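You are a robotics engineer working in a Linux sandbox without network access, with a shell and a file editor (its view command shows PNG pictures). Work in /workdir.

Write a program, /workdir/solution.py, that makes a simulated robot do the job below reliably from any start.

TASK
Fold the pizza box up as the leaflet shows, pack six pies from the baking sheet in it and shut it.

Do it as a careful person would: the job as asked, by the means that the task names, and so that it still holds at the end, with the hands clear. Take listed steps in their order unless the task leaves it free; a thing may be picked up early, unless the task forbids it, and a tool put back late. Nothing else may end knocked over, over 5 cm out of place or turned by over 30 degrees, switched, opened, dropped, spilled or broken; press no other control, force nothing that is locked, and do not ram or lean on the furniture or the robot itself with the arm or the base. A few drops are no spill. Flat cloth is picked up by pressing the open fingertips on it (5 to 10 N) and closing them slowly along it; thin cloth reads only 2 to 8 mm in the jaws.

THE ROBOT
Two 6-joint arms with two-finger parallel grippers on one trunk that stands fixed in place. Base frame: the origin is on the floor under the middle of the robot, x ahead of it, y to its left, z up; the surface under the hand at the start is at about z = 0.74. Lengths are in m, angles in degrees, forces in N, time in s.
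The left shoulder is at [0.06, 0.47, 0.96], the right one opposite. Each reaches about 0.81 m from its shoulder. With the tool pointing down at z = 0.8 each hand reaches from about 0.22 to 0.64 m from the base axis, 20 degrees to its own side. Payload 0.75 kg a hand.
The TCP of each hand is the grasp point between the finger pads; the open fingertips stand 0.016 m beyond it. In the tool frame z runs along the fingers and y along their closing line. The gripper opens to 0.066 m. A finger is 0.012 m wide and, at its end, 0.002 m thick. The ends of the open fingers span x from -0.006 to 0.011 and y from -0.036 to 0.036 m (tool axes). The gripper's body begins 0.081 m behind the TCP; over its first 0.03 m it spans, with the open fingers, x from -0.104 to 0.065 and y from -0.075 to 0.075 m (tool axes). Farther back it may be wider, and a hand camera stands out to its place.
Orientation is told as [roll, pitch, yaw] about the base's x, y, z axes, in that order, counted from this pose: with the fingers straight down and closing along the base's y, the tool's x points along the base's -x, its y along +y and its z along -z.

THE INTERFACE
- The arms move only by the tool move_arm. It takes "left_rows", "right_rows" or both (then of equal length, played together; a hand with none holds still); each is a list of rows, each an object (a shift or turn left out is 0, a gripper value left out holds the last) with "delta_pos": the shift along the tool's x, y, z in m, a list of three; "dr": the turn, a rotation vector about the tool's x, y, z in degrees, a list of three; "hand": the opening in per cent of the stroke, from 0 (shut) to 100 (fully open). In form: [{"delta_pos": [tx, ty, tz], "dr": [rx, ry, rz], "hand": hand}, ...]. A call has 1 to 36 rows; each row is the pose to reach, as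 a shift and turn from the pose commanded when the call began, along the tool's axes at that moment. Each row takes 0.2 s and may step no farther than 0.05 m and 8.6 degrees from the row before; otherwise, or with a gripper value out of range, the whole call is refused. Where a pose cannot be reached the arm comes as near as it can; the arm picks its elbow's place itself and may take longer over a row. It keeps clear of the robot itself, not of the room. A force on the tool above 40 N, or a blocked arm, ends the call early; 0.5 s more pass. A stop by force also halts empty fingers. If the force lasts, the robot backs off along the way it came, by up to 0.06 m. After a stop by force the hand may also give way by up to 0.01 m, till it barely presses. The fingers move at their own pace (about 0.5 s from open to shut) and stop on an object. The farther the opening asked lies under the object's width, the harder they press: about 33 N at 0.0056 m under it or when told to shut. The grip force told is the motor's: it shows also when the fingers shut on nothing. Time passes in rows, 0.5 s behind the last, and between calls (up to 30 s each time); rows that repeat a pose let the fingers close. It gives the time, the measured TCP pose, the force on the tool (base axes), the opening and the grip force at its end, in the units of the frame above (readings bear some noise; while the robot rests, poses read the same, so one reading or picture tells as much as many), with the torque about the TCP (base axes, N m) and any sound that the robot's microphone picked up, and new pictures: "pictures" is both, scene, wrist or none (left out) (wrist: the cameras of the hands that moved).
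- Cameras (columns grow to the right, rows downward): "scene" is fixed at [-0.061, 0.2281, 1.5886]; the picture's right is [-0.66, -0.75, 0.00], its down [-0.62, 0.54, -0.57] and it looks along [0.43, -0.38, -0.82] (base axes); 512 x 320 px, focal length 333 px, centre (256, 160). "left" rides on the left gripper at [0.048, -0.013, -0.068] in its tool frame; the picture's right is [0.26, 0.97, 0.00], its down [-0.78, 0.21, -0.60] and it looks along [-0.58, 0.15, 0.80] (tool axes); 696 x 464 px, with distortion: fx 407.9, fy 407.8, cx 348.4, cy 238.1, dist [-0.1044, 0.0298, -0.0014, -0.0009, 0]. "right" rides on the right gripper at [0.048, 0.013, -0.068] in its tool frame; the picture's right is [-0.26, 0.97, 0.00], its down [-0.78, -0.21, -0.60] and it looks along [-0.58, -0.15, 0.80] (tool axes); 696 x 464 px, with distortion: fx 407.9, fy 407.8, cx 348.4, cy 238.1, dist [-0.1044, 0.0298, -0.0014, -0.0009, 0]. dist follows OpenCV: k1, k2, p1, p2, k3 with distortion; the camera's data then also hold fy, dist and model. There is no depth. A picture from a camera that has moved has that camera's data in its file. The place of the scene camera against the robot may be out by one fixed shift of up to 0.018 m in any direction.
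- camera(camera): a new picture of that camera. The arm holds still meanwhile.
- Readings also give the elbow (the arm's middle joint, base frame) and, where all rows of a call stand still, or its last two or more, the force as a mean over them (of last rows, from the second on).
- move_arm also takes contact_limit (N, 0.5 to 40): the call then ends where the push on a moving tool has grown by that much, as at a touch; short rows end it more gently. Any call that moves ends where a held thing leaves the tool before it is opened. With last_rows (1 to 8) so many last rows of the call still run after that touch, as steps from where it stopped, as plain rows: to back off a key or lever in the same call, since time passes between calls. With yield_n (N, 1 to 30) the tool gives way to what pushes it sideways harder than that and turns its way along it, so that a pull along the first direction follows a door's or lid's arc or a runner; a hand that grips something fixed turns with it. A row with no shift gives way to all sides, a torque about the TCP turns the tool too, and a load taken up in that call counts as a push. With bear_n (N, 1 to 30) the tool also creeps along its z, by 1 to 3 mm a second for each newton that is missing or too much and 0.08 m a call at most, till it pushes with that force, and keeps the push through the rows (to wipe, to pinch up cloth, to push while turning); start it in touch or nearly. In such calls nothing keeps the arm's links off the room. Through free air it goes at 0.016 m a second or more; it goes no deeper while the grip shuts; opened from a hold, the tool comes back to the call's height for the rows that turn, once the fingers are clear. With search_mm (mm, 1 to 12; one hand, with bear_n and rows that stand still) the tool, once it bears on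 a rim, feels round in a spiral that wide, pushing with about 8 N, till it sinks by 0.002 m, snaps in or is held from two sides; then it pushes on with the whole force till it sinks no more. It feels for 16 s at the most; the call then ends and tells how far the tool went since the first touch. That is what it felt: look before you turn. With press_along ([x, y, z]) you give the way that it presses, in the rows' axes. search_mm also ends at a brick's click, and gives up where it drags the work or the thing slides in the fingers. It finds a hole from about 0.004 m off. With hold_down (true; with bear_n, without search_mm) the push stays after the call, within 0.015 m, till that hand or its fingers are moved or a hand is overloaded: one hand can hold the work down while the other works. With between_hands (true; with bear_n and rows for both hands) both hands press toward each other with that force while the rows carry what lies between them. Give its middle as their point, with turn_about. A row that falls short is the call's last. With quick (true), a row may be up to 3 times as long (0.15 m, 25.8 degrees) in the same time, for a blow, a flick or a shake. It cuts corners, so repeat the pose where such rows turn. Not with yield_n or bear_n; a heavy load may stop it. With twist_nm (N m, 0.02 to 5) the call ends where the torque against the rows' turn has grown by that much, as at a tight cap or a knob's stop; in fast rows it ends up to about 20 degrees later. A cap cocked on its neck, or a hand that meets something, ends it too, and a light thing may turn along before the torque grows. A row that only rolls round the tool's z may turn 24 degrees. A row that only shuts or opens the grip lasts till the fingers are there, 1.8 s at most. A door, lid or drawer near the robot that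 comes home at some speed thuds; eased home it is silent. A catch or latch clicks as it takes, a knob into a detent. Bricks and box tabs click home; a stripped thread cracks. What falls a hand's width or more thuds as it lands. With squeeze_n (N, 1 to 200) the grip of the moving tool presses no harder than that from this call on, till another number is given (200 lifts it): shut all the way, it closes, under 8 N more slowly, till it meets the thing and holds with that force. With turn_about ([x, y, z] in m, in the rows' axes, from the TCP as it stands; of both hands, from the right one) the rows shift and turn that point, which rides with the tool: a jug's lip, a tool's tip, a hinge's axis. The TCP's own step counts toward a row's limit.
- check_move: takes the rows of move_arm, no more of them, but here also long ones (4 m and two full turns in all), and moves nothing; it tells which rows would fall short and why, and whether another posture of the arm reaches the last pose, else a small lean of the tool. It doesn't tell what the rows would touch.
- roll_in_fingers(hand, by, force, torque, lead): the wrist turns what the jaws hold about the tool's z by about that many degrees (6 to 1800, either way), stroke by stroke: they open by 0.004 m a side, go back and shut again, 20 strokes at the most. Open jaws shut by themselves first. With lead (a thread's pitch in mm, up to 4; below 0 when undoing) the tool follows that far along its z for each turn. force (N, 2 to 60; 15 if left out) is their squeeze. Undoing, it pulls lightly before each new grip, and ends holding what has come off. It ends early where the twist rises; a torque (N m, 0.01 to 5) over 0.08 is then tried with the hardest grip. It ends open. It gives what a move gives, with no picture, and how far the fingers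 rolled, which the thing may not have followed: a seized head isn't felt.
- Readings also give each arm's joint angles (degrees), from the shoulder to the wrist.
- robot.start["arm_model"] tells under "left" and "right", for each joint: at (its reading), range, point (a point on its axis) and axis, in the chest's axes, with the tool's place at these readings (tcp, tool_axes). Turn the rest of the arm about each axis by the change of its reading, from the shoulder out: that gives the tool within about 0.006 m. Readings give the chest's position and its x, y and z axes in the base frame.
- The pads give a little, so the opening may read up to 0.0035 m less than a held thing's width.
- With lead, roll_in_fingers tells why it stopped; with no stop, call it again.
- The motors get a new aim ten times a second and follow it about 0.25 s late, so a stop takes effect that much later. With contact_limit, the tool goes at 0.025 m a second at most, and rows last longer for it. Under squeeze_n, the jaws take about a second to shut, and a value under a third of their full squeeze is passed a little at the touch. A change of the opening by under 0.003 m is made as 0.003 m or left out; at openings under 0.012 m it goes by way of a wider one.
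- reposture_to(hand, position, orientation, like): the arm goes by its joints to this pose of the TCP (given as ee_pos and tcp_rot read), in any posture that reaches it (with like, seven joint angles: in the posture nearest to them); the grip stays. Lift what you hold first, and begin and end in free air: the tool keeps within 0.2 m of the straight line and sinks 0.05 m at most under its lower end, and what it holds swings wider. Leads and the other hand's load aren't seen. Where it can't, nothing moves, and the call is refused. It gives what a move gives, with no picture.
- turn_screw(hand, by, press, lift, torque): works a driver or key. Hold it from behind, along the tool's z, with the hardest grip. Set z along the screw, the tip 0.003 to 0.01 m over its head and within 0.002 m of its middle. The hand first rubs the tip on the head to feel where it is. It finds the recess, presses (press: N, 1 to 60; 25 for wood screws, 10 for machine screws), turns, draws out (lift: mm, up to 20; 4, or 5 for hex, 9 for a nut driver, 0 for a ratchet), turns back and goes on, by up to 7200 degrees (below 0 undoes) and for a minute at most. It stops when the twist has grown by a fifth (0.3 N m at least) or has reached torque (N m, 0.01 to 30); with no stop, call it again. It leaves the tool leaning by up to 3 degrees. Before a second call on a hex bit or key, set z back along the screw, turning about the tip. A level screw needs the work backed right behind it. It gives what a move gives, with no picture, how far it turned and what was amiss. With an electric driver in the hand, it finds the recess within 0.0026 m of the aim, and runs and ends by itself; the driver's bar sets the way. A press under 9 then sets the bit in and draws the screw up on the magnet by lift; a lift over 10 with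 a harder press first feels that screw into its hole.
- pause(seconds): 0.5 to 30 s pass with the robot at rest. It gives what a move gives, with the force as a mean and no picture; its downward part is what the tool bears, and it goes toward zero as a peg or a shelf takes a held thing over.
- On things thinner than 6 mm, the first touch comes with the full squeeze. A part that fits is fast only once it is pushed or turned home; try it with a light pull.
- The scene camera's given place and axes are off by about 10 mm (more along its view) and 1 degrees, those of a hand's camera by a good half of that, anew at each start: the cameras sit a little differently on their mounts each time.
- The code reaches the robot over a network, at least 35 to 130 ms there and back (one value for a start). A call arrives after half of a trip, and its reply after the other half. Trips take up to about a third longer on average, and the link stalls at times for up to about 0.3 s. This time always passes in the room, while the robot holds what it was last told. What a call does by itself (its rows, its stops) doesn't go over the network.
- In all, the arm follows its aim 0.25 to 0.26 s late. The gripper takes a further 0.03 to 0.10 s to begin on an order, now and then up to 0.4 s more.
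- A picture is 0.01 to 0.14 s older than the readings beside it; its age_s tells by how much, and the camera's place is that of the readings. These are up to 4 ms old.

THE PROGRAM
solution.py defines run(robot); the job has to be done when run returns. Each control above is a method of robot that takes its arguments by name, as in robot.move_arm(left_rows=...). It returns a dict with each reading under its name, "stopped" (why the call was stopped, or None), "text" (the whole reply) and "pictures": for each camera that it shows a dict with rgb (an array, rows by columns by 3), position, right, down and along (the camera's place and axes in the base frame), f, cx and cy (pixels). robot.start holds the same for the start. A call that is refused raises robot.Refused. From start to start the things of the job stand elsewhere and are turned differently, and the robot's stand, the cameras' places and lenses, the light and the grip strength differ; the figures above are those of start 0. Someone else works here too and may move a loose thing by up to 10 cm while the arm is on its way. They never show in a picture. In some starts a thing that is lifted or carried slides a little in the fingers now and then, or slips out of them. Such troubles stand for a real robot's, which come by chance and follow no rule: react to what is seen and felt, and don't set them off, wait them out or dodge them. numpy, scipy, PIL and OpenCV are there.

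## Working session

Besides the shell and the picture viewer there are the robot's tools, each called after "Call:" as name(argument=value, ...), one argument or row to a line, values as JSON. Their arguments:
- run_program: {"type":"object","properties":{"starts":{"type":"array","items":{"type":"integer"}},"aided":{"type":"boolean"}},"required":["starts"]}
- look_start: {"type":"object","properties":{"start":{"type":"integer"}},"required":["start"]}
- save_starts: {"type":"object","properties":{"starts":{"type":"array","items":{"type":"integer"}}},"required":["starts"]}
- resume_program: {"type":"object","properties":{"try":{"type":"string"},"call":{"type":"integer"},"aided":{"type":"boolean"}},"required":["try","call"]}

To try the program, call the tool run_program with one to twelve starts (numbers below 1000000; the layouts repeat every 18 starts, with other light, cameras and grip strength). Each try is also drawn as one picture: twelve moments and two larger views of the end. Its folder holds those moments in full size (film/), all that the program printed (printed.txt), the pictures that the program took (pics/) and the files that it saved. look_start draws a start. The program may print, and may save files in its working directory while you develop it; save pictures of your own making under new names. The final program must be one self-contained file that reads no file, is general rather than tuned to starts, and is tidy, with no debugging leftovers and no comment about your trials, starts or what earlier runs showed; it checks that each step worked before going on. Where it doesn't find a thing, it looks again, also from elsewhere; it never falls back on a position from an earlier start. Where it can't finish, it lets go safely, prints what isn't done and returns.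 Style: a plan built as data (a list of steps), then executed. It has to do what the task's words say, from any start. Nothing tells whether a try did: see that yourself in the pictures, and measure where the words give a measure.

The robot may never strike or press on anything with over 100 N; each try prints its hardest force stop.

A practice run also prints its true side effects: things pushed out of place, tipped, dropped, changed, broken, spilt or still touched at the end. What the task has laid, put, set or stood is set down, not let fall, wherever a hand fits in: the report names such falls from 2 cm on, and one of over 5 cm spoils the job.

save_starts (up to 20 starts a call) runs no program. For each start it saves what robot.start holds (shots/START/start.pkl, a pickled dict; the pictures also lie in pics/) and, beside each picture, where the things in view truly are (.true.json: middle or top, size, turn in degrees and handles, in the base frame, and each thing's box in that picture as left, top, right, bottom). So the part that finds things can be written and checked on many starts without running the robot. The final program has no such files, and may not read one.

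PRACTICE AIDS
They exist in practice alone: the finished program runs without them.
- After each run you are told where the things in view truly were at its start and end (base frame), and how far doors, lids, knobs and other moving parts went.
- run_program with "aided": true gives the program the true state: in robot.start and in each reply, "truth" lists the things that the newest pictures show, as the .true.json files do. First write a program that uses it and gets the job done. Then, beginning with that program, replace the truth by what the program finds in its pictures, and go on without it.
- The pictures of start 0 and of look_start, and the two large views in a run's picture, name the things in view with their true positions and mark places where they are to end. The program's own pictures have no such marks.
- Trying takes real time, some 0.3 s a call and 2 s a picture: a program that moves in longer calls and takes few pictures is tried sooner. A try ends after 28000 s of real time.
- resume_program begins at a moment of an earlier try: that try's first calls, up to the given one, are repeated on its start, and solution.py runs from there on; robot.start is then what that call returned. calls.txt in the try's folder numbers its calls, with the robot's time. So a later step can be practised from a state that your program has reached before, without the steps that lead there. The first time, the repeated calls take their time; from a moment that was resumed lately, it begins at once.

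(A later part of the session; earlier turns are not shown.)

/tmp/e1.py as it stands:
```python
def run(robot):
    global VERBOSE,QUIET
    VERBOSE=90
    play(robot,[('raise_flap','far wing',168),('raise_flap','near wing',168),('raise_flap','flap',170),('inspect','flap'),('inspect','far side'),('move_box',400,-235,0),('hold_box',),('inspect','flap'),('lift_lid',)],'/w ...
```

```bash
cd /workdir; cat src/c_cal.py
```

```text
# ------------------------------------------------------------------ calibration

PARK = {'left': hand_at(300, 330, 980), 'right': hand_at(300, -620, 980)}
SURVEY = {'right': [(320, -330, 1050, 90, 30, -20), (280, -545, 970, 100, -10, -30), (360, -585, 950, 105, -10, -20),
                    (370, -150, 1020, -20, 30, 5), (340, -130, 1010, -20, -10, -20), (300, -130, 975, -85, 15, 25),
                    (315, -130, 940, -90, -5, 20)],
          'left': [(345, 20, 1000, -125, 20, 25), (335, 150, 905, -95, -10, 25), (275, -45, 960, -95, 5, 30),
                   (395, 140, 935, -75, 0, -35), (340, 85, 905, -50, -30, -35), (355, 50, 1060, 0, 30, -35)]}
LOOSE = dict(x=25, y=25, z=12, roll=2.5, pitch=2.5, yaw=4)


def finger_lines(width):
    """Points on the edges that outline the fingers for their camera, and a second point along each edge."""
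    points = [(start + (end - start) * t, start + (end - start) * (t + .01))
              for low, high in zip(finger_corners(width, 0), finger_corners(width, 26))
              for start, end, ts in ((low[0], high[0], np.linspace(.08, 1, 10)), (low[3], high[3], np.linspace(.08, .7, 8)),
                                     (low[0], low[2], np.linspace(.2, 1, 6)))
              for t in ts]
    return np.array(points).transpose(1, 0, 2)


def finger_misses(view, mount, pixels, normals):
    return ((view.pixels(carry(inv(mount), finger_lines(view.width)[0])) - pixels) * normals).sum(1)


def find_fingers(views):
    """Set the camera's mount by the fingers' outline, and give that outline: pixels and normals."""
    view, arm = views[0], views[0].arm
    grey = np.mean([v.grey for v in views], 0)
    points, ahead = finger_lines(view.width)
    inside = np.repeat([[-3.5, s * (view.width / 2 + 3), -12] for s in (1, -1)], len(points) // 2, 0)

    def outline(mount):
        pixels, further, inner = (view.pixels(carry(inv(mount), p)) for p in (points, ahead, inside))
        normals = unit(further - pixels)[:, ::-1] * [1, -1]
        return pixels, normals * np.sign(((pixels - inner) * normals).sum(1))[:, None]

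    grid = np.stack(np.meshgrid(np.arange(-16., 17), np.arange(-16., 17), np.arange(-21, 22, 1.5)), -1).reshape(-1, 3)
    pixels, normals = view.pixels(carry(inv(arm.mount), points) - grid[:, None]), outline(arm.mount)[1]
    soft = np.log(cv2.GaussianBlur(grey, (0, 0), 2) + 20)
    contrast = np.minimum(sample(soft, pixels + 4 * normals, 0) - sample(soft, pixels - 4 * normals, 0), .6)
    given, change = arm.mount, np.r_[0, 0, 0, grid[contrast.mean(1).argmax()]]
    for reach in (12, 6, 3):
        pixels, normals = outline(given @ twist(change))
        steps = np.arange(-reach - 3, reach + 3.1, .25)
        profile = sample(cv2.GaussianBlur(grey, (0, 0), .7), pixels[:, None] + steps[:, None] * normals[:, None]) + 30
        rise = gaussian_filter1d(profile, 4, axis=1, order=1) / gaussian_filter1d(profile, 16, axis=1) ** .5
        pixels = pixels + steps[12 + rise[:, 12:-12].argmax(1), None] * normals
        change = least_squares(lambda c: np.r_[finger_misses(view, given @ twist(c), pixels, normals),
                                               c / [1, 1, 1, 15, 15, 15]], change, loss='soft_l1').x
    arm.mount = given @ twist(change)
    return pixels, normals


def calibrate(series):
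    """Find the joints' offsets and the cameras' mounts from pictures of the flat blank. Gives the blank, or None."""
    arms, sights = [views[0].arm for views in series], []
    outlines = [find_fingers(views) for views in series]
    box = flat_box(380, -280, 0)
    grid = np.arange(-160, 161, 32), np.arange(-224, 225, 32), np.arange(-40, 41, 8)
    for view in sum(series, []):
        view.locate()
        starts = search(view, box, box['x'] + grid[0], box['y'] + grid[1], box['yaw'] + grid[2])
        rough = max((climb([view], start, LOOSE) for start in starts), key=view.overlap)
        seen, share, doubt = fit([view], rough, rough, LOOSE)
        if share > .55:
            lever = np.eye(6)
            lever[:3, 3:] = np.cross(np.eye(3), box_pose(seen)[:3, 3] - carry(view.pose, 250 * Z)).T * np.radians(1)
            doubt = doubt + lever @ np.diag([1.2] * 3 + [.25] * 3) ** 2 @ lever.T
            sights.append((view, box_pose(seen), inv(np.linalg.cholesky(doubt))))
            box = flat_box(seen['x'], seen['y'], seen['yaw'])
            grid = np.arange(-48, 49, 24), np.arange(-48, 49, 24), np.arange(-8, 9, 8)

    def unpack(values):
        return ({arm: (values[12 * i:12 * i + 6], arm.mount @ twist(values[12 * i + 6:12 * i + 12]))
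                 for i, arm in enumerate(arms)}, flat_box(*values[-4:]))

    def misses(values):
        settings, blank = unpack(values)
        for view, seen, weight in sights:
            offsets, mount = settings[view.arm]
            due = view.pose @ inv(view.arm.forward(view.q + offsets) @ mount) @ box_pose(blank)
            yield weight @ np.r_[due[:3, 3] - seen[:3, 3], rotvec(due @ inv(seen))]

    def residuals(values):
        settings = unpack(values)[0]
        fingers = [finger_misses(views[0], settings[views[0].arm][1], *outline) / 2
                   for views, outline in zip(series, outlines)]
        prior = values[:-4] / np.tile([3] * 6 + [.6] * 3 + [3] * 3, len(arms))
        return np.concatenate([*misses(values), *fingers, prior, [(values[-1] - 740) / 8]])

    values = least_squares(residuals, np.r_[np.zeros(12 * len(arms)), box['x'], box['y'], box['yaw'], 740],
                           loss='soft_l1', f_scale=1.5).x
    good = [sight[0].arm for sight, miss in zip(sights, misses(values)) if norm(miss) < 6]
    print('calibration', np.array([norm(miss) for miss in misses(values)]), values)     # DEV
    if any(good.count(views[0].arm) < len(views) - 2 for views in series):
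        return None
    settings, box = unpack(values)
    for arm in arms:
        arm.offsets, arm.mount = settings[arm]
    return box
```

```bash
cd /workdir; cat src/d_job.py
```

```text
# ------------------------------------------------------------------ the job

ON_TABLE = dict(z=1.5, roll=.3, pitch=.3)
CREASES = {     # where a flap is pinched along its crease, and the way the camera looks meanwhile
    'far side': (60, Y), 'near side': (70, Y), 'lip': (0, X), 'top': (0, X), 'front': (0, X), 'flap': (0, X), 'far wing': (0, -Y), 'near wing': (0, -Y)}

ROLL = [    # the inner fingertip out from the front crease and its height, the opening, the push, and how far the box slides
    (6, 70, 60, 1, 2), (-32, 56, 60, 2, 32), (-32, 52, 60, 6, 32), (-32, 42, 56, 10, 30), (-37, 27, 46, 6, 28),
    (-32, 17, 35, 3, 28), (-25, 11, 27, 2, 28)]


SWEEPS = {      # the resting fingertip's place; the jaws' bearing and opening going in and coming back; the ear's angle after it
    'in': ((88.5, 86), [(47, 66), (30, 52), (0, 34), (-43, 20), (-43, 8)], [(-43, 50)], 72),
    'square': ((45, 66), [(26, 66), (14, 48), (14, 36), (30, 22), (46, 20)], [(30, 24), (16, 46)], 90)}

LIFT = [    # angles of the back wall, the lid and its flap, and how long they are held
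    (30, 0, 85, 0), (60, 0, 75, 0), (90, 6, 58, 10), (50, 20, 70, 0), (30, 68, 58, 8), (26, 24, 95, 0), (22, 20, 114, 1)]


def astride(C, sign, inset, height, lean, width=STROKE):
    """The hand with one fingertip so far short of C's origin, and the other one out along C's x."""
    return C @ shift(-inset, 0, height) @ turn(Y, -lean) @ shift(width / 2) @ turn(Z, 90 * sign) @ DOWN


class Job:
    def __init__(self, robot):
        self.robot, self.left, self.right = robot, Arm(robot, 'left'), Arm(robot, 'right')
        self.box = self.table = None
        self.slips = dict.fromkeys(CREASES, 0)

    # -------------------------------------------------------------- looking

    def survey(self):
        """Find the blank, and with it how the arms and their cameras truly stand."""
        self.left.swing(PARK['left'])
        for _ in range(3):
            series = []
            for arm in (self.right, self.left):
                series.append([])
                for place in SURVEY[arm.side]:
                    arm.swing(hand_at(*place))
                    series[-1].append(View(arm, arm.shoot()))
                arm.swing(PARK[arm.side])
            self.box = calibrate(series)
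            if self.box:
                self.table = self.box['z']
                return
        raise Trouble('the blank was not found')

    def locate(self, views, hinges):
        """Fit the box to the pictures, starting from what is known. Gives the share of its lines that fit, and the box."""
        known = dict(self.box, z=self.table, roll=0, pitch=0)
        hinges = {**{name: 8 for name in list(PANELS)[1:] if abs(known[name]) > 8}, **hinges}
        spread, results = dict(x=10, y=10, yaw=3, **hinges), []
        rough = climb(views, known, spread)
        for start in [rough] + [climb(views, dict(rough, x=rough['x'] + x, y=rough['y'] + y), dict(spread, x=1, y=1))
                                for x, y in ((0, 8), (0, -8), (8, 0), (-8, 0))]:
            box, share, _ = fit(views, start, start, dict(spread, **ON_TABLE))
            results.append((share + 2 * np.mean([view.overlap(box) for view in views]), share, box))
        _, share, box = max(results, key=lambda result: result[0])
        return share, dict(box, **{name: max(box[name], 0.) for name in hinges if 'ear' not in name})

    def look(self, arm, T, hinges={}):
        """Bring the box's place and its angles up to date with a picture from T."""
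        arm.swing(T)
        view = View(arm, arm.shoot())
        share, self.box = self.locate([view], hinges)
        report(self, view, self.box, share, hinges)     # DEV

    def level(self):
        return box_pose(dict(self.box, z=self.table, roll=0, pitch=0))

    def overview(self, end, hinges={}):
        """Look along the box toward its front (end 1) or its back (-1)."""
        self.look(self.right, self.level() @ hand_at(0, -20 * end, 165, 90 * end), hinges)

    def crease(self, name, along=0.):
        """A frame on the table under a crease of a panel lying flat: x points out over the flap."""
        panel = PANELS[name]
        F = frames(dict(self.box, z=self.table, roll=0, pitch=0))[panel.parent]
        out = F[:3, :3] @ panel.out
        return shift(*carry(F, panel.middle + along * panel.axis - 1.5 * Z)) @ turn(Z, np.degrees(np.arctan2(out[1], out[0])))

    def edge(self, name):
        """How far out and how high the end of a flap stands from its crease."""
        if name == 'front':
            return self.profile(name, 'top', 1.5) + [1.5, -1.5]
        end = 'lip' if name == 'top' else name
        return self.profile(name, end, PANELS[end].length, 0) - [0, 1.5]

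    def profile(self, crease, name, along, face=-1.5, **angles):
        """How far out from a crease and how high a point of a panel is, so far along its outer face."""
        panel, F = PANELS[name], frames(dict(self.box, z=self.table, roll=0, pitch=0, **angles))[name]
        return carry(inv(self.crease(crease)) @ F, panel.middle + panel.out * along + face * Z)[[0, 2]]

    # -------------------------------------------------------------- folding with one hand

    def over(self, name, height, lean=0., inset=7., width=STROKE):
        """The right hand open above a flap, one fingertip inside the crease; and which finger that is."""
        along, way = CREASES[name]
        C = self.crease(name, along)
        sign = np.sign(C[:3, 1] @ box_pose(self.box)[:3, :3] @ way)
        return astride(C, sign, inset, height, lean, width), sign

    def inspect(self, name, spread=4):
        self.look(self.right, self.over(name, 125)[0], {name: spread})

    def bent(self, name, angle, held=False):
        """Note that a crease has been bent that far: it keeps about six tenths of it."""
        self.box[name] = max(self.box[name], .6 * angle - 9 * (not held))

    def pry(self, name):
        """Hold the card down inside the crease, pinch the flap's end lightly, and roll the hand over the fingertip."""
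        arm, C, sign = self.right, self.crease(name), self.over(name, 0)[1]
        (out, high), axis, inward, start = self.edge(name), C[:3, 1], -C[:3, 0], self.box[name]
        lean, roll = -1.7 if high < 6 else 0, min(52, 86 - start)
        squeeze, give = {'top': (5.5, 8), 'front': (15, 0)}.get(name, (13, -6))     # a hard pinch breaks the top's other crease
        squeeze += min(self.slips[name], 2)
        clear = max(out + 4, self.profile(name, 'lip', 47)[0] - 3 if name == 'front' else 0)
        inset = min(12, STROKE - clear)
        width, shut = inset + clear, inset + out - 18
        arm.travel([self.over(name, height, lean, inset - aside, width)[0]
                    for height, aside in ((110, 5), (60, 5), (22, 2))], width)
        arm.settle(self.over(name, 6, lean, inset, width)[0], width, step=8, within=1.5)
        arm.press(23, 3 * inward)
        arm.bear(23, [(shift(*(clear - out) / 2 * min(t, 1) * inward), shut) for t in 2 * ramp(8)], 3 * inward, squeeze_n=5.5)
        show(self, name, 'close')     # DEV
        if high < 6:        # down to the table, where the outer fingertip has the whole edge to hold
            dip = np.degrees(((arm.finger(-sign) - arm.finger(sign))[2] + 3.3) / arm.width)
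            arm.bear(23, [(about(arm.finger(sign), axis, max(dip, 0)), None)] * 3, 3 * inward, squeeze_n=4)
        marks = [mark for mark in (0, 3, 6, 9, 12, 15, 19, 24, 30, 37, 44) if mark < roll - 3] + [roll]
        for before, after in zip(marks, marks[1:]):
            steps = [(about(arm.finger(sign), axis, (before - after) * t), None) for t in ramp(2 + (after > 24))]
            limit = squeeze + 1.5 - 11.5 * np.sin(np.radians(before)) if before else 8.5     # leaning adds to the pinch
            if not arm.bear(23, steps, 4 * inward, squeeze_n=max(min(squeeze, limit), 5.5)):
                break
            if VERBOSE > 100: show(self, name, 'r')     # DEV
            if arm.width < shut + 2 and start < 12:
                self.slips[name] += 1
                break
            self.bent(name, start + after - give)
        else:
            arm.read(self.robot.pause(seconds=10))
            self.bent(name, start + roll - give, True)
        show(self, name, 'roll')     # DEV
        self.let_go(C, sign)
        show(self, name, 'free')     # DEV

    def let_go(self, C, sign):
        """Open the jaws and right the hand while the flap springs back, then leave inward and upward."""
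        arm = self.right
        lean = np.degrees(np.arcsin(arm.pose[:3, 2] @ C[:3, 0]))
        arm.bear(10, [(shift(*-2 * sign * arm.pose[:3, 1]), arm.width + 3.5)] * 4, squeeze_n=200)
        arm.pivot(10, sign, C[:3, 1], max(lean - 12, 0), min(arm.width + 26, STROKE))
        arm.ease([(shift(*(10 * Z - 3 * C[:3, 0]) * t), None) for t in ramp(3)])
        arm.rise(100)

    def overbend(self, name, goal):
        """Hold the card down well inside the crease, and push the flap over with the other finger. True at the goal."""
        arm, C, sign = self.right, self.crease(name), self.over(name, 0)[1]
        out, lean = self.edge(name)[0], 42
        inset = min(STROKE - out - 5, norm(self.edge(name)) * (1.06 if goal > 165 else .86))
        width = min(inset + out + 8, STROKE)
        angle = min(goal, 221 - np.degrees(np.arccos(inset / norm(self.edge(name)) / 2 ** .5)))     # till its end nears that finger
        arm.travel([self.over(name, height, 0, inset, width)[0] for height in (100, 60, 22)], width)
        arm.settle(self.over(name, 6, 2, inset, width)[0], width, step=8)
        arm.press(17)
        show(self, name, 'press')     # DEV
        arm.pivot(17, sign, -C[:3, 1], 10, inset + 6)
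        arm.pivot(17, sign, -C[:3, 1], lean - 12)
        show(self, name, 'lean')     # DEV
        for _ in range(4):
            out, _, high = carry(inv(C), arm.finger(-sign)) - 1.5 * Z
            slant = np.radians(180 - angle - 9 * (name == 'top'))
            gap = (out * np.sin(slant) + high * np.cos(slant) - 1.5) / np.sin(slant + np.radians(lean))
            if gap < 1.5 or arm.width < 9:
                break
            arm.pivot(17, sign, Z, 0, max(arm.width - np.clip(gap, 3.2, 13), 6))
            show(self, name, 'over')     # DEV
        arm.read(self.robot.pause(seconds=12))
        self.bent(name, angle, True)
        arm.pivot(17, sign, Z, 0, inset + 12)
        arm.pivot(17, sign, C[:3, 1], lean - 8)
        show(self, name, 'back')     # DEV
        arm.ease([(shift(z=8 * t), None) for t in ramp(3)])
        arm.rise(90)
        return angle > goal - 6

    def raise_flap(self, name, angle):
        """Bend a flap up from flat and on to that angle, from which it springs back."""
        for _ in range(7):
            self.inspect(name)
            if self.box[name] < 41:
                self.pry(name)
            elif self.overbend(name, angle):
                return
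        raise Trouble(f'the {name} does not stay up')

    def gripping(self, name, point, lift=0., way=Y):
        """The right hand coming down on a standing panel, its fingertips at a point of it."""
        F = frames(self.box)[name]
        across = F[:3, 2]
        down = unit(across * across[2] - Z)
        T = pose(np.c_[np.cross(across, down), across, down], carry(F, point) - lift * down)
        return T if T[:3, 0] @ way < 0 else T @ turn(Z, 180)

    def square(self, name):
        """Set a side upright between the fingers."""
        arm, spot = self.right, np.array([120 * np.sign(PANELS[name].middle[0]), 40, 0])
        out, self.box[name] = self.crease(name)[:3, 0], 94
        arm.swing(shift(*8 * out) @ self.gripping(name, spot, 90))
        arm.travel([shift(*8 * out) @ self.gripping(name, spot, lift) for lift in (70, 0)], 40)
        arm.travel([self.gripping(name, spot)] * 4, 0, squeeze_n=200)
        show(self, name, 'square')     # DEV
        arm.nudge([(shift(), 24)] * 3)
        arm.rise(70)
        self.box[name] = 88
        show(self, name, 'free')     # DEV

    def move_box(self, x, y, yaw):
        """Take the box by its far side and set it square at that place."""
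        arm = self.right
        for _ in range(3):
            if np.hypot(self.box['x'] - x, self.box['y'] - y) < 10 and abs(self.box['yaw'] - yaw) < 3:
                return
            spot = (128, -40, 0)
            arm.travel([self.gripping('far side', spot, 60), self.gripping('far side', spot)], 44)
            arm.nudge([(shift(), 0)] * 4, squeeze_n=200)
            goal = dict(self.box, x=x, y=y, yaw=yaw)
            motion = box_pose(goal) @ inv(box_pose(self.box))
            arm.travel([motion @ arm.pose], step=15, angle=3)
            self.box = goal
            arm.nudge([(shift(), 30)] * 3)
            arm.rise(70)
            self.inspect('far side')
        raise Trouble('the box does not move to its place')

    def fold_ear(self, name, sweep):
        """Hold the base down with one fingertip, and sweep the ear in with the other finger."""
        arm, (x, y), path, back, due = self.right, *SWEEPS[sweep]
        sx, sy = np.sign(PANELS[name].middle[:2])
        self.overview(sy)
        for _ in range(3):
            C = self.level() @ shift(x * sx - 1.5, y * sy) @ turn(Z, 90 * sy - path[0][0] * sx * sy)
            arm.travel([astride(C, -sy, 0, height, 4) for height in (110, 55, 22)], STROKE)
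            arm.settle(astride(C, -sy, 0, 6, 4), STROKE, step=8)
            arm.press(19)
            show(self, name, 'press')     # DEV
            for (before, _), (after, width) in zip(path + back, path[1:] + back):
                arm.pivot(19, -sy, sx * sy * Z, before - after, width)
                show(self, name, 'turn')     # DEV
                if (after, width) == path[-1]:
                    arm.read(self.robot.pause(seconds=10))
            inward = self.level()[:3, :3] @ [-sx * max(x - 68, 0), -3 * sy, 0]     # clear of the side, which would cling
            arm.ease([(shift(z=12 * t), None) for t in ramp(3)] + [(shift(*12 * Z + inward * t), None) for t in ramp(3)])
            arm.rise(100)
            self.box[name] = due
            self.overview(sy, {name: 8})
            if self.box[name] > due - 15:
                return
        raise Trouble(f'the {name} does not stay in')

    def roll_over(self):
        """Draw the wall upright by its inner wall, press that over the ears, and pinch both till the tabs click."""
        arm, C, sign = self.right, self.crease('front'), self.over('front', 0)[1]

        def stop(out, high, width, force, slide):
            return astride(C, sign, slide - out, high, 0, width), width, -force * Z

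        out, high = self.profile('front', 'lip', 30)
        before = np.array([out + 4, high + 8, 60, 0, 0])
        arm.travel([stop(*before + [8, 40, 0, 0, 0])[0]], 60)
        arm.settle(stop(*before)[0])
        for after in np.array(ROLL):
            arm.follow([stop(*before + (after - before) * t) for t in ramp(8)], step=5, squeeze_n=200)
            show(self, 'front', 'roll')     # DEV
            before = after
        arm.nudge([(shift(), 0)] * 5)
        show(self, 'front', 'shut')     # DEV

    # -------------------------------------------------------------- the lid

    def hold_box(self):
        """The left hand takes the near side, so that the box stays down."""
        arm, B = self.left, self.level()
        for tilt in range(30, 56, 3):
            T = B @ hand_at(-101.6, 55, 38, -90, -tilt)
            q = arm.posture(T)
            if q is not None and q[2] > 36:
                break
        arm.swing(shift(z=70) @ T @ shift(z=-40))
        arm.travel([shift(z=20) @ T @ shift(z=-40)], 40)
        arm.settle(T, 40, step=12)
        arm.travel([T] * 4, 0, squeeze_n=200)
        arm.press(17)
        print('   hold', tilt, carry(inv(B), arm.pose[:3, 3]), arm.width, arm.force)     # DEV

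    def free_box(self):
        arm = self.left
        arm.bear(3, [STILL] * 5)
        back = -arm.pose[:3, 2]
        arm.ease([(shift(), 30)] * 3 + [(shift(*(back * 60 + Z * 40) * t), None) for t in ramp(4)])
        arm.rise(60)
        arm.swing(PARK['left'])

    def lift_lid(self):
        """Lift the lid by its flap, and bend first the back wall's crease and then the lid's."""
        arm = self.right
        self.box['flap'] = 92
        spot = (45, -372, 0)
        above, T = (self.gripping('flap', spot, lift, X) for lift in (80, 0))
        arm.swing(above)
        arm.travel([above], 44)
        arm.settle(T, 44)
        arm.travel([T] * 6, 0, squeeze_n=14)
        held, before = inv(frames(self.box)['flap']) @ shift(*-2 * self.level()[:3, 1]) @ T, np.array([0, 0, 92.])
        for *angles, wait in LIFT:
            arm.travel([frames(dict(self.box, **dict(zip(('back', 'lid', 'flap'), before + (angles - before) * t))))['flap'] @ held
                        for t in ramp(10)], step=12, angle=3)
            if wait:
                arm.read(self.robot.pause(seconds=wait))
            before = np.array(angles)
            lidshow(self, angles)     # DEV
        arm.travel([arm.goal] * 3, 24, squeeze_n=200)
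        arm.travel([shift(z=50) @ arm.goal @ shift(z=-75)], step=10)
        arm.rise(60)
        self.box.update(back=41, lid=31, flap=100)
        lidshow(self, 'free')     # DEV

    def push_lid(self, angles, start=False):
        """Swing the lid with the shut fingers, which keep to a spot on its outside."""
        arm, poses = self.right, []
        for back, lid, along in angles:
            F = frames(dict(self.box, back=back, lid=lid))['lid']
            lean = np.clip(100 - back - lid, 0, 50)
            hand = turn(Z, self.box['yaw']) @ turn(X, lean) @ DOWN
            under = np.sin(np.radians(max(113 - back - lid - lean, 0))) * (203 - along)
            poses.append(shift(*carry(F, [0, -157.3 - along, -3 - under])) @ hand)
        if start:
            arm.nudge([(shift(), 0)] * 3)
            arm.swing(poses[0] @ shift(z=-90))
        arm.travel(poses, 0, step=10)
        lidshow(self, angles[-1])     # DEV
```

```bash
cd /workdir; cat src/z_dev.py; cat exp/e1.py; cat build.sh; cat dev/lib.py dev/log.py dev/tr.py; ls pics start0/pics; ls runs | tail -8
```

```text
# ---- development only
import pickle, time
np.set_printoptions(suppress=True,linewidth=200,precision=1)
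NAMES={'left side':'far side','right side':'near side','left front ear':'far front ear','right front ear':'near front ear','left back ear':'far back ear','right back ear':'near back ear','front wall':'front','wall top':'top','inner wall':'lip','back wall':'back','lid':'lid','lid flap':'flap','left lid wing':'far wing','right lid wing':'near wing'}
def truth(r):
    o={}
    for t in r.get('truth',[]):
        if t['name']=='pizza box': o.update(x=t['centre'][0]*1000,y=t['centre'][1]*1000,z=t['centre'][2]*1000-1.5,yaw=t['yaw']%360-180,tilt=t['tilt'])
        elif 'now' in t: o[NAMES[t['name'][10:]]]=t['now']
    return o
SHOTS=[]
_shoot=Arm.shoot
def _logged(s,*a):
    shot=_shoot(s,*a)
    pickle.dump(dict(reply=s.reply,side=s.side,offsets=s.offsets,mount=s.mount,white=s.white,box=dict(JOB[0].box) if JOB and JOB[0].box else None),open('shot%03d.pkl'%len(SHOTS),'wb'));SHOTS.append(0)
    return shot
Arm.shoot=_logged
JOB=[];VERBOSE=0;QUIET=0;WATCH=[]
def report(job,view,box,share,hinges):
    t=truth(view.arm.reply)
    d=np.array([box[k]-t[k] for k in('x','y','z','yaw')]) if 'x' in t else ''
    if not QUIET or share<.5: print(f" look{len(SHOTS)-1} sh{share:.2f} ov{view.overlap(box):.2f} at {box['x']:.0f},{box['y']:.0f},{box['yaw']:.0f} err{d}",*[f"{k}={box[k]:.0f}/{t.get(k)}" for k in hinges])
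def show(job,name,tag,A=None):
    A=A or job.right;t=truth(A.reply);b=dict(job.box,**{k:t[k] for k in('x','y','yaw') if k in t})
    keep=job.box;job.box=b;C=job.crease(name);job.box=keep
    T=inv(C)@A.pose;a,o=sorted((carry(inv(C),A.finger(s)) for s in(1,-1)),key=lambda p:p[0])
    print(f"   {tag} in {a[0]:.0f},{a[2]:.1f} out {o[0]:.0f},{o[2]:.1f} l{np.degrees(np.arctan2(T[0,2],-T[2,2])):.0f} F{A.force[0]:.0f},{A.force[1]:.0f},{A.force[2]:.0f} w{A.width:.0f} g{A.grip:.0f} d{b['x']-keep['x']:.0f},{b['y']-keep['y']:.0f},{t.get('yaw',0)-keep['yaw']:.0f} {'t%.0f '%t['tilt'] if t.get('tilt') else ''}a{t.get(name)}",*[f"{k}={t.get(k)}" for k in WATCH],(A.reply['stopped'] or '')[30:60])
class Counted:
    def __init__(s,robot,n): s.robot,s.n,s.start,s.Refused=robot,n,robot.start,robot.Refused
    def __getattr__(s,k):
        def f(**a):
            s.n+=1;r=getattr(s.robot,k)(**a)
            known=('t:','left_','right_','chest','stops so far','left joints allow','right joints allow')
            notes=[l for l in r['text'].split('\n') if l and not l.startswith(known)]
            with open('log.pkl','ab') as o: pickle.dump(dict(n=s.n,call=k,args=a,notes=notes,reply={k:v for k,v in r.items() if k not in('pictures',)},cmd={A.side:A.command for A in (JOB[0].left,JOB[0].right)} if JOB else None),o)
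            if notes and VERBOSE and notes!=['taken']: print('   #',s.n,' | '.join(notes)[:VERBOSE])
            return r
        return f
def play(robot,plan,state=None):
    d=pickle.load(open(state,'rb')) if state else {'n':0}
    if state:
        robot.start.setdefault('arm_model',d['start']['arm_model']);robot.start['pictures']=d['start']['pictures']
    R=Counted(robot,d['n']);job=Job(R);JOB.append(job)
    if state:
        job.__dict__.update(d['job'])
        for A in (job.left,job.right): A.__dict__.update(d[A.side])
    for step,*args in plan:
        print('==',step if isinstance(step,str) else step.__name__,*args,'@',R.n)
        f=getattr(job,step) if isinstance(step,str) else lambda *a:step(job,*a)
        try: f(*args)
        except Trouble as e: print('TROUBLE',e);break
        pickle.dump(dict(n=R.n,start=d.get('start',robot.start),job={k:v for k,v in job.__dict__.items() if k not in('robot','left','right')},
            **{A.side:{k:v for k,v in A.__dict__.items() if k!='robot'} for A in(job.left,job.right)}),open(f'state{R.n}.pkl','wb'))
    print('== end @',R.n)
def watch(job,*a): WATCH[:]=a

def known(job,*names):
    """take the box from the truth"""
    job.right.shoot(job.right.width);t=truth(job.right.reply)
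    job.box.update({k:t[k] for k in ('yaw',)+names if k in t},x=t['x']+1.5,y=t['y']+3)
    print('   known',{k:round(v) for k,v in t.items()})
def lidshow(job,tag,A=None):
    A=A or job.right;t=truth(job.robot.camera(camera='scene'));t.update(truth(A.reply))
    print('  ',tag,'tip',carry(inv(job.level()),A.pose[:3,3]).round(),'F',A.force.round(),f'w{A.width:.0f}',*[f'{k}={t[k]:.0f}' for k in('x','y','yaw','tilt','back','lid','flap','far wing','near wing') if k in t],(A.reply['stopped'] or '')[30:60])
def final(job):
    A=job.right
    for f in (4,8):
        A.bear(f,[STILL]*6);lidshow(job,f)
    A.ease([(shift(z=10*t),None) for t in ramp(5)]);lidshow(job,'eased')
    A.rise(100);lidshow(job,'up');job.robot.pause(seconds=10);A.shoot();lidshow(job,'later')
def pre(job):
    job.right.swing(shift(0,-100,60)@job.right.pose@turn(X,0)) if 0 else job.right.swing(hand_at(400,-560,1050))
def run(robot):
    global VERBOSE,QUIET
    VERBOSE=60
    play(robot,[(pre,),('push_lid',[(15,15,176),(25,22,176),(40,28,176)],True),('push_lid',[(55,35,176),(70,45,178)]),('free_box',),('push_lid',[(80,55,180),(86,66,180),(87,74,180)]),
    ('push_lid',[(87,79,180)]),('push_lid',[(87,83,180)]),('push_lid',[(89,88,180)]),(final,)],'/workdir/runs/061_start0/state786.pkl')
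#!/bin/sh
# build.sh [experiment.py] : solution.py with the development helpers
cd /workdir; cat src/[a-y]_*.py src/z_dev.py "$@" > solution.py; python3 -c "import ast;ast.parse(open('solution.py').read())"
import pickle,sys,glob,time,json
for f in sorted(glob.glob('/workdir/src/[a-y]_*.py')): exec(compile(open(f).read(),f,'exec'))
np.set_printoptions(suppress=True,linewidth=200,precision=1)
class Fake:
    def __init__(s,start): s.start=start
def draw(v,box,reach=3,scale=1):
    im=v.rgb.astype(np.uint8).copy();im[v.hidden>0]=(im[v.hidden>0]*.6+[0,30,60]).astype(np.uint8)
    im=cv2.resize(im,None,fx=scale,fy=scale,interpolation=cv2.INTER_AREA)
    n,f,p,nn,b=v.edges(box)
    for u,k in zip(p,b): cv2.circle(im,tuple(np.round(u*scale).astype(int).tolist()),1,[(0,0,255),(0,255,0),(255,0,255),(255,255,0)][int(k)],-1)
    for u in v.matches(box,reach)[2]: im[int(round(u[1]*scale))%im.shape[0],int(round(u[0]*scale))%im.shape[1]]=(255,255,255)
    return im
def sheet(ims,name,cols=3):
    ims=list(ims)+[ims[0]*0]*(-len(ims)%cols)
    cv2.imwrite('/workdir/pics/'+name,np.vstack([np.hstack(ims[i:i+cols]) for i in range(0,len(ims),cols)])[...,::-1])
BP=np.load('/workdir/dev/boxposes.npy')*[1000,1000,1]
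exec(open('/workdir/src/z_dev.py').read().split('SHOTS=')[0])
def load(run,idx=None,calibrated=True):
    st=int(run.split('start')[1])%18;r=Fake(pickle.load(open(f'/workdir/shots/{st}/start.pkl','rb')));arms={s:Arm(r,s) for s in('right','left')};V=[]
    fs=sorted(glob.glob(f'/workdir/runs/{run}/shot*.pkl'))
    for f in (fs if idx is None else [fs[i] for i in idx]):
        d=pickle.load(open(f,'rb'));A=arms[d['side']];A.offsets,A.mount,A.white=d['offsets'],d['mount'],d['white'];A.read(d['reply'])
        v=View(A,d['reply']['pictures'][d['side']]);v.truth=truth(d['reply']);v.box=d['box'];V.append(v)
    return V
import pickle,sys,numpy as np
np.set_printoptions(suppress=True,linewidth=200,precision=1)
def calls(run):
    f=open(f'/workdir/runs/{run}/log.pkl','rb')
    while 1:
        try: yield pickle.load(f)
        except EOFError: return
if __name__=='__main__':
    a,b=(int(sys.argv[2]),int(sys.argv[3])) if len(sys.argv)>2 else (0,0);s=sys.argv[4] if len(sys.argv)>4 else 'right'
    for d in calls(sys.argv[1]):
        r=d['reply'];o={k:v for k,v in d['args'].items() if k in('bear_n','squeeze_n','contact_limit')}
        if a<=d['n']<=b: print(d['n'],d['call'][:4],len(d['args'].get(s+'_rows',[])),*[f'{k[0]}{v:.0f}' for k,v in o.items()],np.array(r[s+'_ee_pos'])*1000,np.array(r[s+'_tcp_rot']),'F',np.array(r[s+'_force']).round(),'w%.1f g%.0f'%(r[s+'_gripper_width']*1000,r[s+'_grip_force']),[n[:110] for n in d['notes']] or '')
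        elif not b and d['notes']: print(d['n'],[n[:140] for n in d['notes']])
# python3 tr.py RUN a b name... : true angles over the calls
import sys
from log import calls
exec(open('/workdir/src/z_dev.py').read().split('SHOTS=')[0].replace('np.set_printoptions','dict'))
run,a,b=sys.argv[1],int(sys.argv[2]),int(sys.argv[3]);names=[n.replace('_',' ') for n in sys.argv[4:]];last=None
for d in calls(run):
    if a<=d['n']<=b:
        t=truth(d['reply']);v=[round(t[n]) if n in t else None for n in names]
        if v!=last: print(d['n'],*v,end=' | ')
        last=v
print()
pics:
a.png
b.png
blank.png
cal0.png
cal2.png
cal7.png
e.png
m0.png
m1.png
tabs.png

start0/pics:
000_left.json
000_left.png
000_right.json
000_right.png
000_scene.json
000_scene.png
055_start0
056_start0
057_start0
058_start0
059_start0
060_start0
061_start0
062_start0
```

View /workdir/start0/pics/000_scene.png

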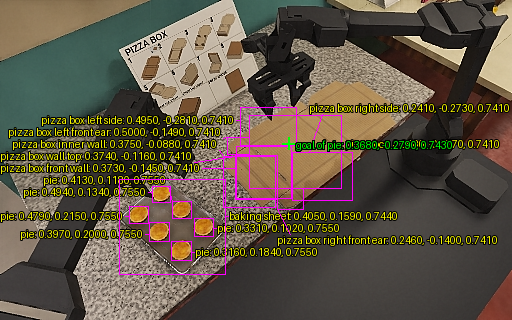

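```bash
cd /workdir; cat runs/062_start0/printed.txt | cut -c1-220; ls runs/062_start0 runs/062_start0/film; cat shots/0/pics/000_scene.true.json | head -c 5000
```

```text
== pre @ 786
== push_lid [(15, 15, 176), (25, 22, 176), (40, 28, 176)] True @ 787
   (40, 28, 176) tip [   1. -220.  196.] F [ 6. -2. -0.] w0 x=397 y=-237 yaw=0 tilt=0 lid=31 flap=103 far wing=99 near wing=102 
== push_lid [(55, 35, 176), (70, 45, 178)] @ 791
   (70, 45, 178) tip [  1. -53. 211.] F [-4. -3. -1.] w0 x=398 y=-237 yaw=0 tilt=0 back=68 lid=47 flap=103 far wing=99 near wing=102 
== free_box @ 793
== push_lid [(80, 55, 180), (86, 66, 180), (87, 74, 180)] @ 797
   (87, 74, 180) tip [  1.  60. 115.] F [-5. -4.  1.] w0 x=400 y=-240 yaw=1 tilt=0 back=91 lid=70 flap=103 far wing=99 near wing=102 
== push_lid [(87, 79, 180)] @ 799
   (87, 79, 180) tip [-0. 64. 97.] F [ 1. -0.  3.] w0 x=400 y=-240 yaw=1 tilt=0 lid=75 flap=102 far wing=99 near wing=102 
== push_lid [(87, 83, 180)] @ 801
   (87, 83, 180) tip [-0. 67. 85.] F [-2. -3.  2.] w0 x=400 y=-240 yaw=1 tilt=0 lid=79 flap=102 far wing=99 near wing=102 
== push_lid [(89, 88, 180)] @ 803
   (89, 88, 180) tip [-0. 72. 66.] F [-1. -2.  4.] w0 x=400 y=-240 yaw=1 tilt=0 lid=86 flap=102 far wing=99 near wing=102 
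== final @ 805
   4 tip [-1. 72. 53.] F [0. 1. 3.] w0 x=400 y=-240 yaw=1 tilt=0 lid=90 flap=102 far wing=99 near wing=102 
   8 tip [-2. 72. 47.] F [ 1.  1. 14.] w0 x=400 y=-240 yaw=1 tilt=0 lid=91 flap=103 far wing=99 near wing=102 
   eased tip [-5. 69. 48.] F [ 1.  1. -4.] w0 x=400 y=-241 yaw=1 tilt=0 lid=92 flap=102 far wing=99 
   up tip [ -5.  73. 145.] F [ 2.  1. -4.] w0 x=400 y=-241 yaw=1 tilt=0 lid=61 flap=102 far wing=99 near wing=102 
   later tip [ -6.  76. 149.] F [ 2.  3. -2.] w66 x=399 y=-250 yaw=1 tilt=0 lid=55 flap=103 near wing=102 
== end @ 816
runs/062_start0:
calls.txt
film
film.png
log.pkl
pics
printed.txt
shot000.pkl
solution.py
state787.pkl
state791.pkl
state793.pkl
state797.pkl
state799.pkl
state801.pkl
state803.pkl
state805.pkl
state816.pkl

runs/062_start0/film:
00_1637s.png
01_1697s.png
02_1707s.png
03_1722s.png
04_1723s.png
05_1724s.png
06_1725s.png
07_1727s.png
08_1729s.png
09_1732s.png
10_1744s.png
11_1744s.png
{"time_s": 0.0, "things": [{"name": "pizza box", "centre": [0.368, -0.277, 0.741], "size": [0.203, 0.213, 0.003], "yaw": 178.0, "tilt": 0, "foot_top_z": [0.74, 0.743], "box": [249, 115, 341, 188]}, {"name": "pie", "centre": [0.316, 0.184, 0.755], "size": [0.05, 0.05, 0.022], "yaw": -74.0, "tilt": 0, "foot_top_z": [0.744, 0.766], "box": [171, 241, 191, 260]}, {"name": "pizza box inside", "top": [0.368, -0.279, 0.743], "size": [0.176, 0.176], "yaw": 178.0}, {"name": "pie", "centre": [0.413, 0.118, 0.755], "size": [0.05, 0.05, 0.022], "yaw": 138.0, "tilt": 0, "foot_top_z": [0.744, 0.766], "box": [172, 201, 191, 218]}, {"name": "pie", "centre": [0.479, 0.215, 0.755], "size": [0.05, 0.05, 0.022], "yaw": -148.0, "tilt": 0, "foot_top_z": [0.744, 0.766], "box": [129, 206, 148, 223]}, {"name": "pie", "centre": [0.331, 0.102, 0.755], "size": [0.05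, 0.05, 0.022], "yaw": 175.0, "tilt": 0, "foot_top_z": [0.744, 0.766], "box": [194, 218, 213, 236]}, {"name": "pie", "centre": [0.494, 0.134, 0.755], "size": [0.05, 0.05, 0.022], "yaw": 101.0, "tilt": 0, "foot_top_z": [0.744, 0.766], "box": [152, 186, 170, 202]}, {"name": "pie", "centre": [0.397, 0.2, 0.755], "size": [0.05, 0.05, 0.022], "yaw": -111.0, "tilt": 0, "foot_top_z": [0.744, 0.766], "box": [149, 222, 169, 241]}, {"name": "baking sheet", "centre": [0.405, 0.159, 0.744], "size": [0.17, 0.26, 0.009], "yaw": 101.0, "tilt": 0, "foot_top_z": [0.74, 0.749], "box": [119, 179, 225, 274]}, {"name": "pizza box front wall", "centre": [0.373, -0.145, 0.741], "moves": "turns", "axis": [1.0, -0.03, 0.0], "pivot": [0.372, -0.17, 0.741], "now": -0.0, "shut_open": [90.0, 0.0], "box": [236, 146, 291, 198]}, {"name": "pizza box wall top", "centre": [0.374, -0.116, 0.741], "moves": "turns", "axis": [1.0, -0.03, 0.0], "pivot": [0.374, -0.119, 0.741], "now": -0.0, "shut_open": [90.0, 0.0], "box": [235, 155, 277, 199]}, {"name": "pizza box right front ear", "centre": [0.246, -0.14, 0.741], "handles": [[0.251, -0.118, 0.741]], "moves": "turns", "axis": [1.0, -0.03, 0.0], "pivot": [0.244, -0.169, 0.741], "now": -0.0, "shut_open": [90.0, 0.0], "box": [277, 188, 303, 209]}, {"name": "pizza box inner wall", "centre": [0.375, -0.088, 0.741], "handles": [[0.375, -0.07, 0.741]], "moves": "turns", "axis": [1.0, -0.03, 0.0], "pivot": [0.374, -0.113, 0.741], "now": 0.0, "shut_open": [90.0, 0.0], "box": [223, 156, 275, 207]}, {"name": "pizza box right side", "centre": [0.241, -0.273, 0.741], "moves": "turns", "axis": [0.03, 1.0, 0.0], "pivot": [0.267, -0.273, 0.741], "now": 0.0, "shut_open": [90.0, 0.0], "box": [292, 152, 352, 200]}, {"name": "pizza box left front ear", "centre": [0.5, -0.149, 0.741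], "handles": [[0.49, -0.126, 0.741]], "moves": "turns", "axis": [1.0, -0.03, 0.0], "pivot": [0.499, -0.178, 0.741], "now": -0.0, "shut_open": [90.0, 0.0], "box": [227, 137, 249, 154]}, {"name": "pizza box left side", "centre": [0.495, -0.281, 0.741], "moves": "turns", "axis": [-0.03, -1.0, 0.0], "pivot": [0.47, -0.28, 0.741], "now": 0.0, "shut_open": [90.0, 0.0], "box": [240, 107, 296, 145]}]}
```

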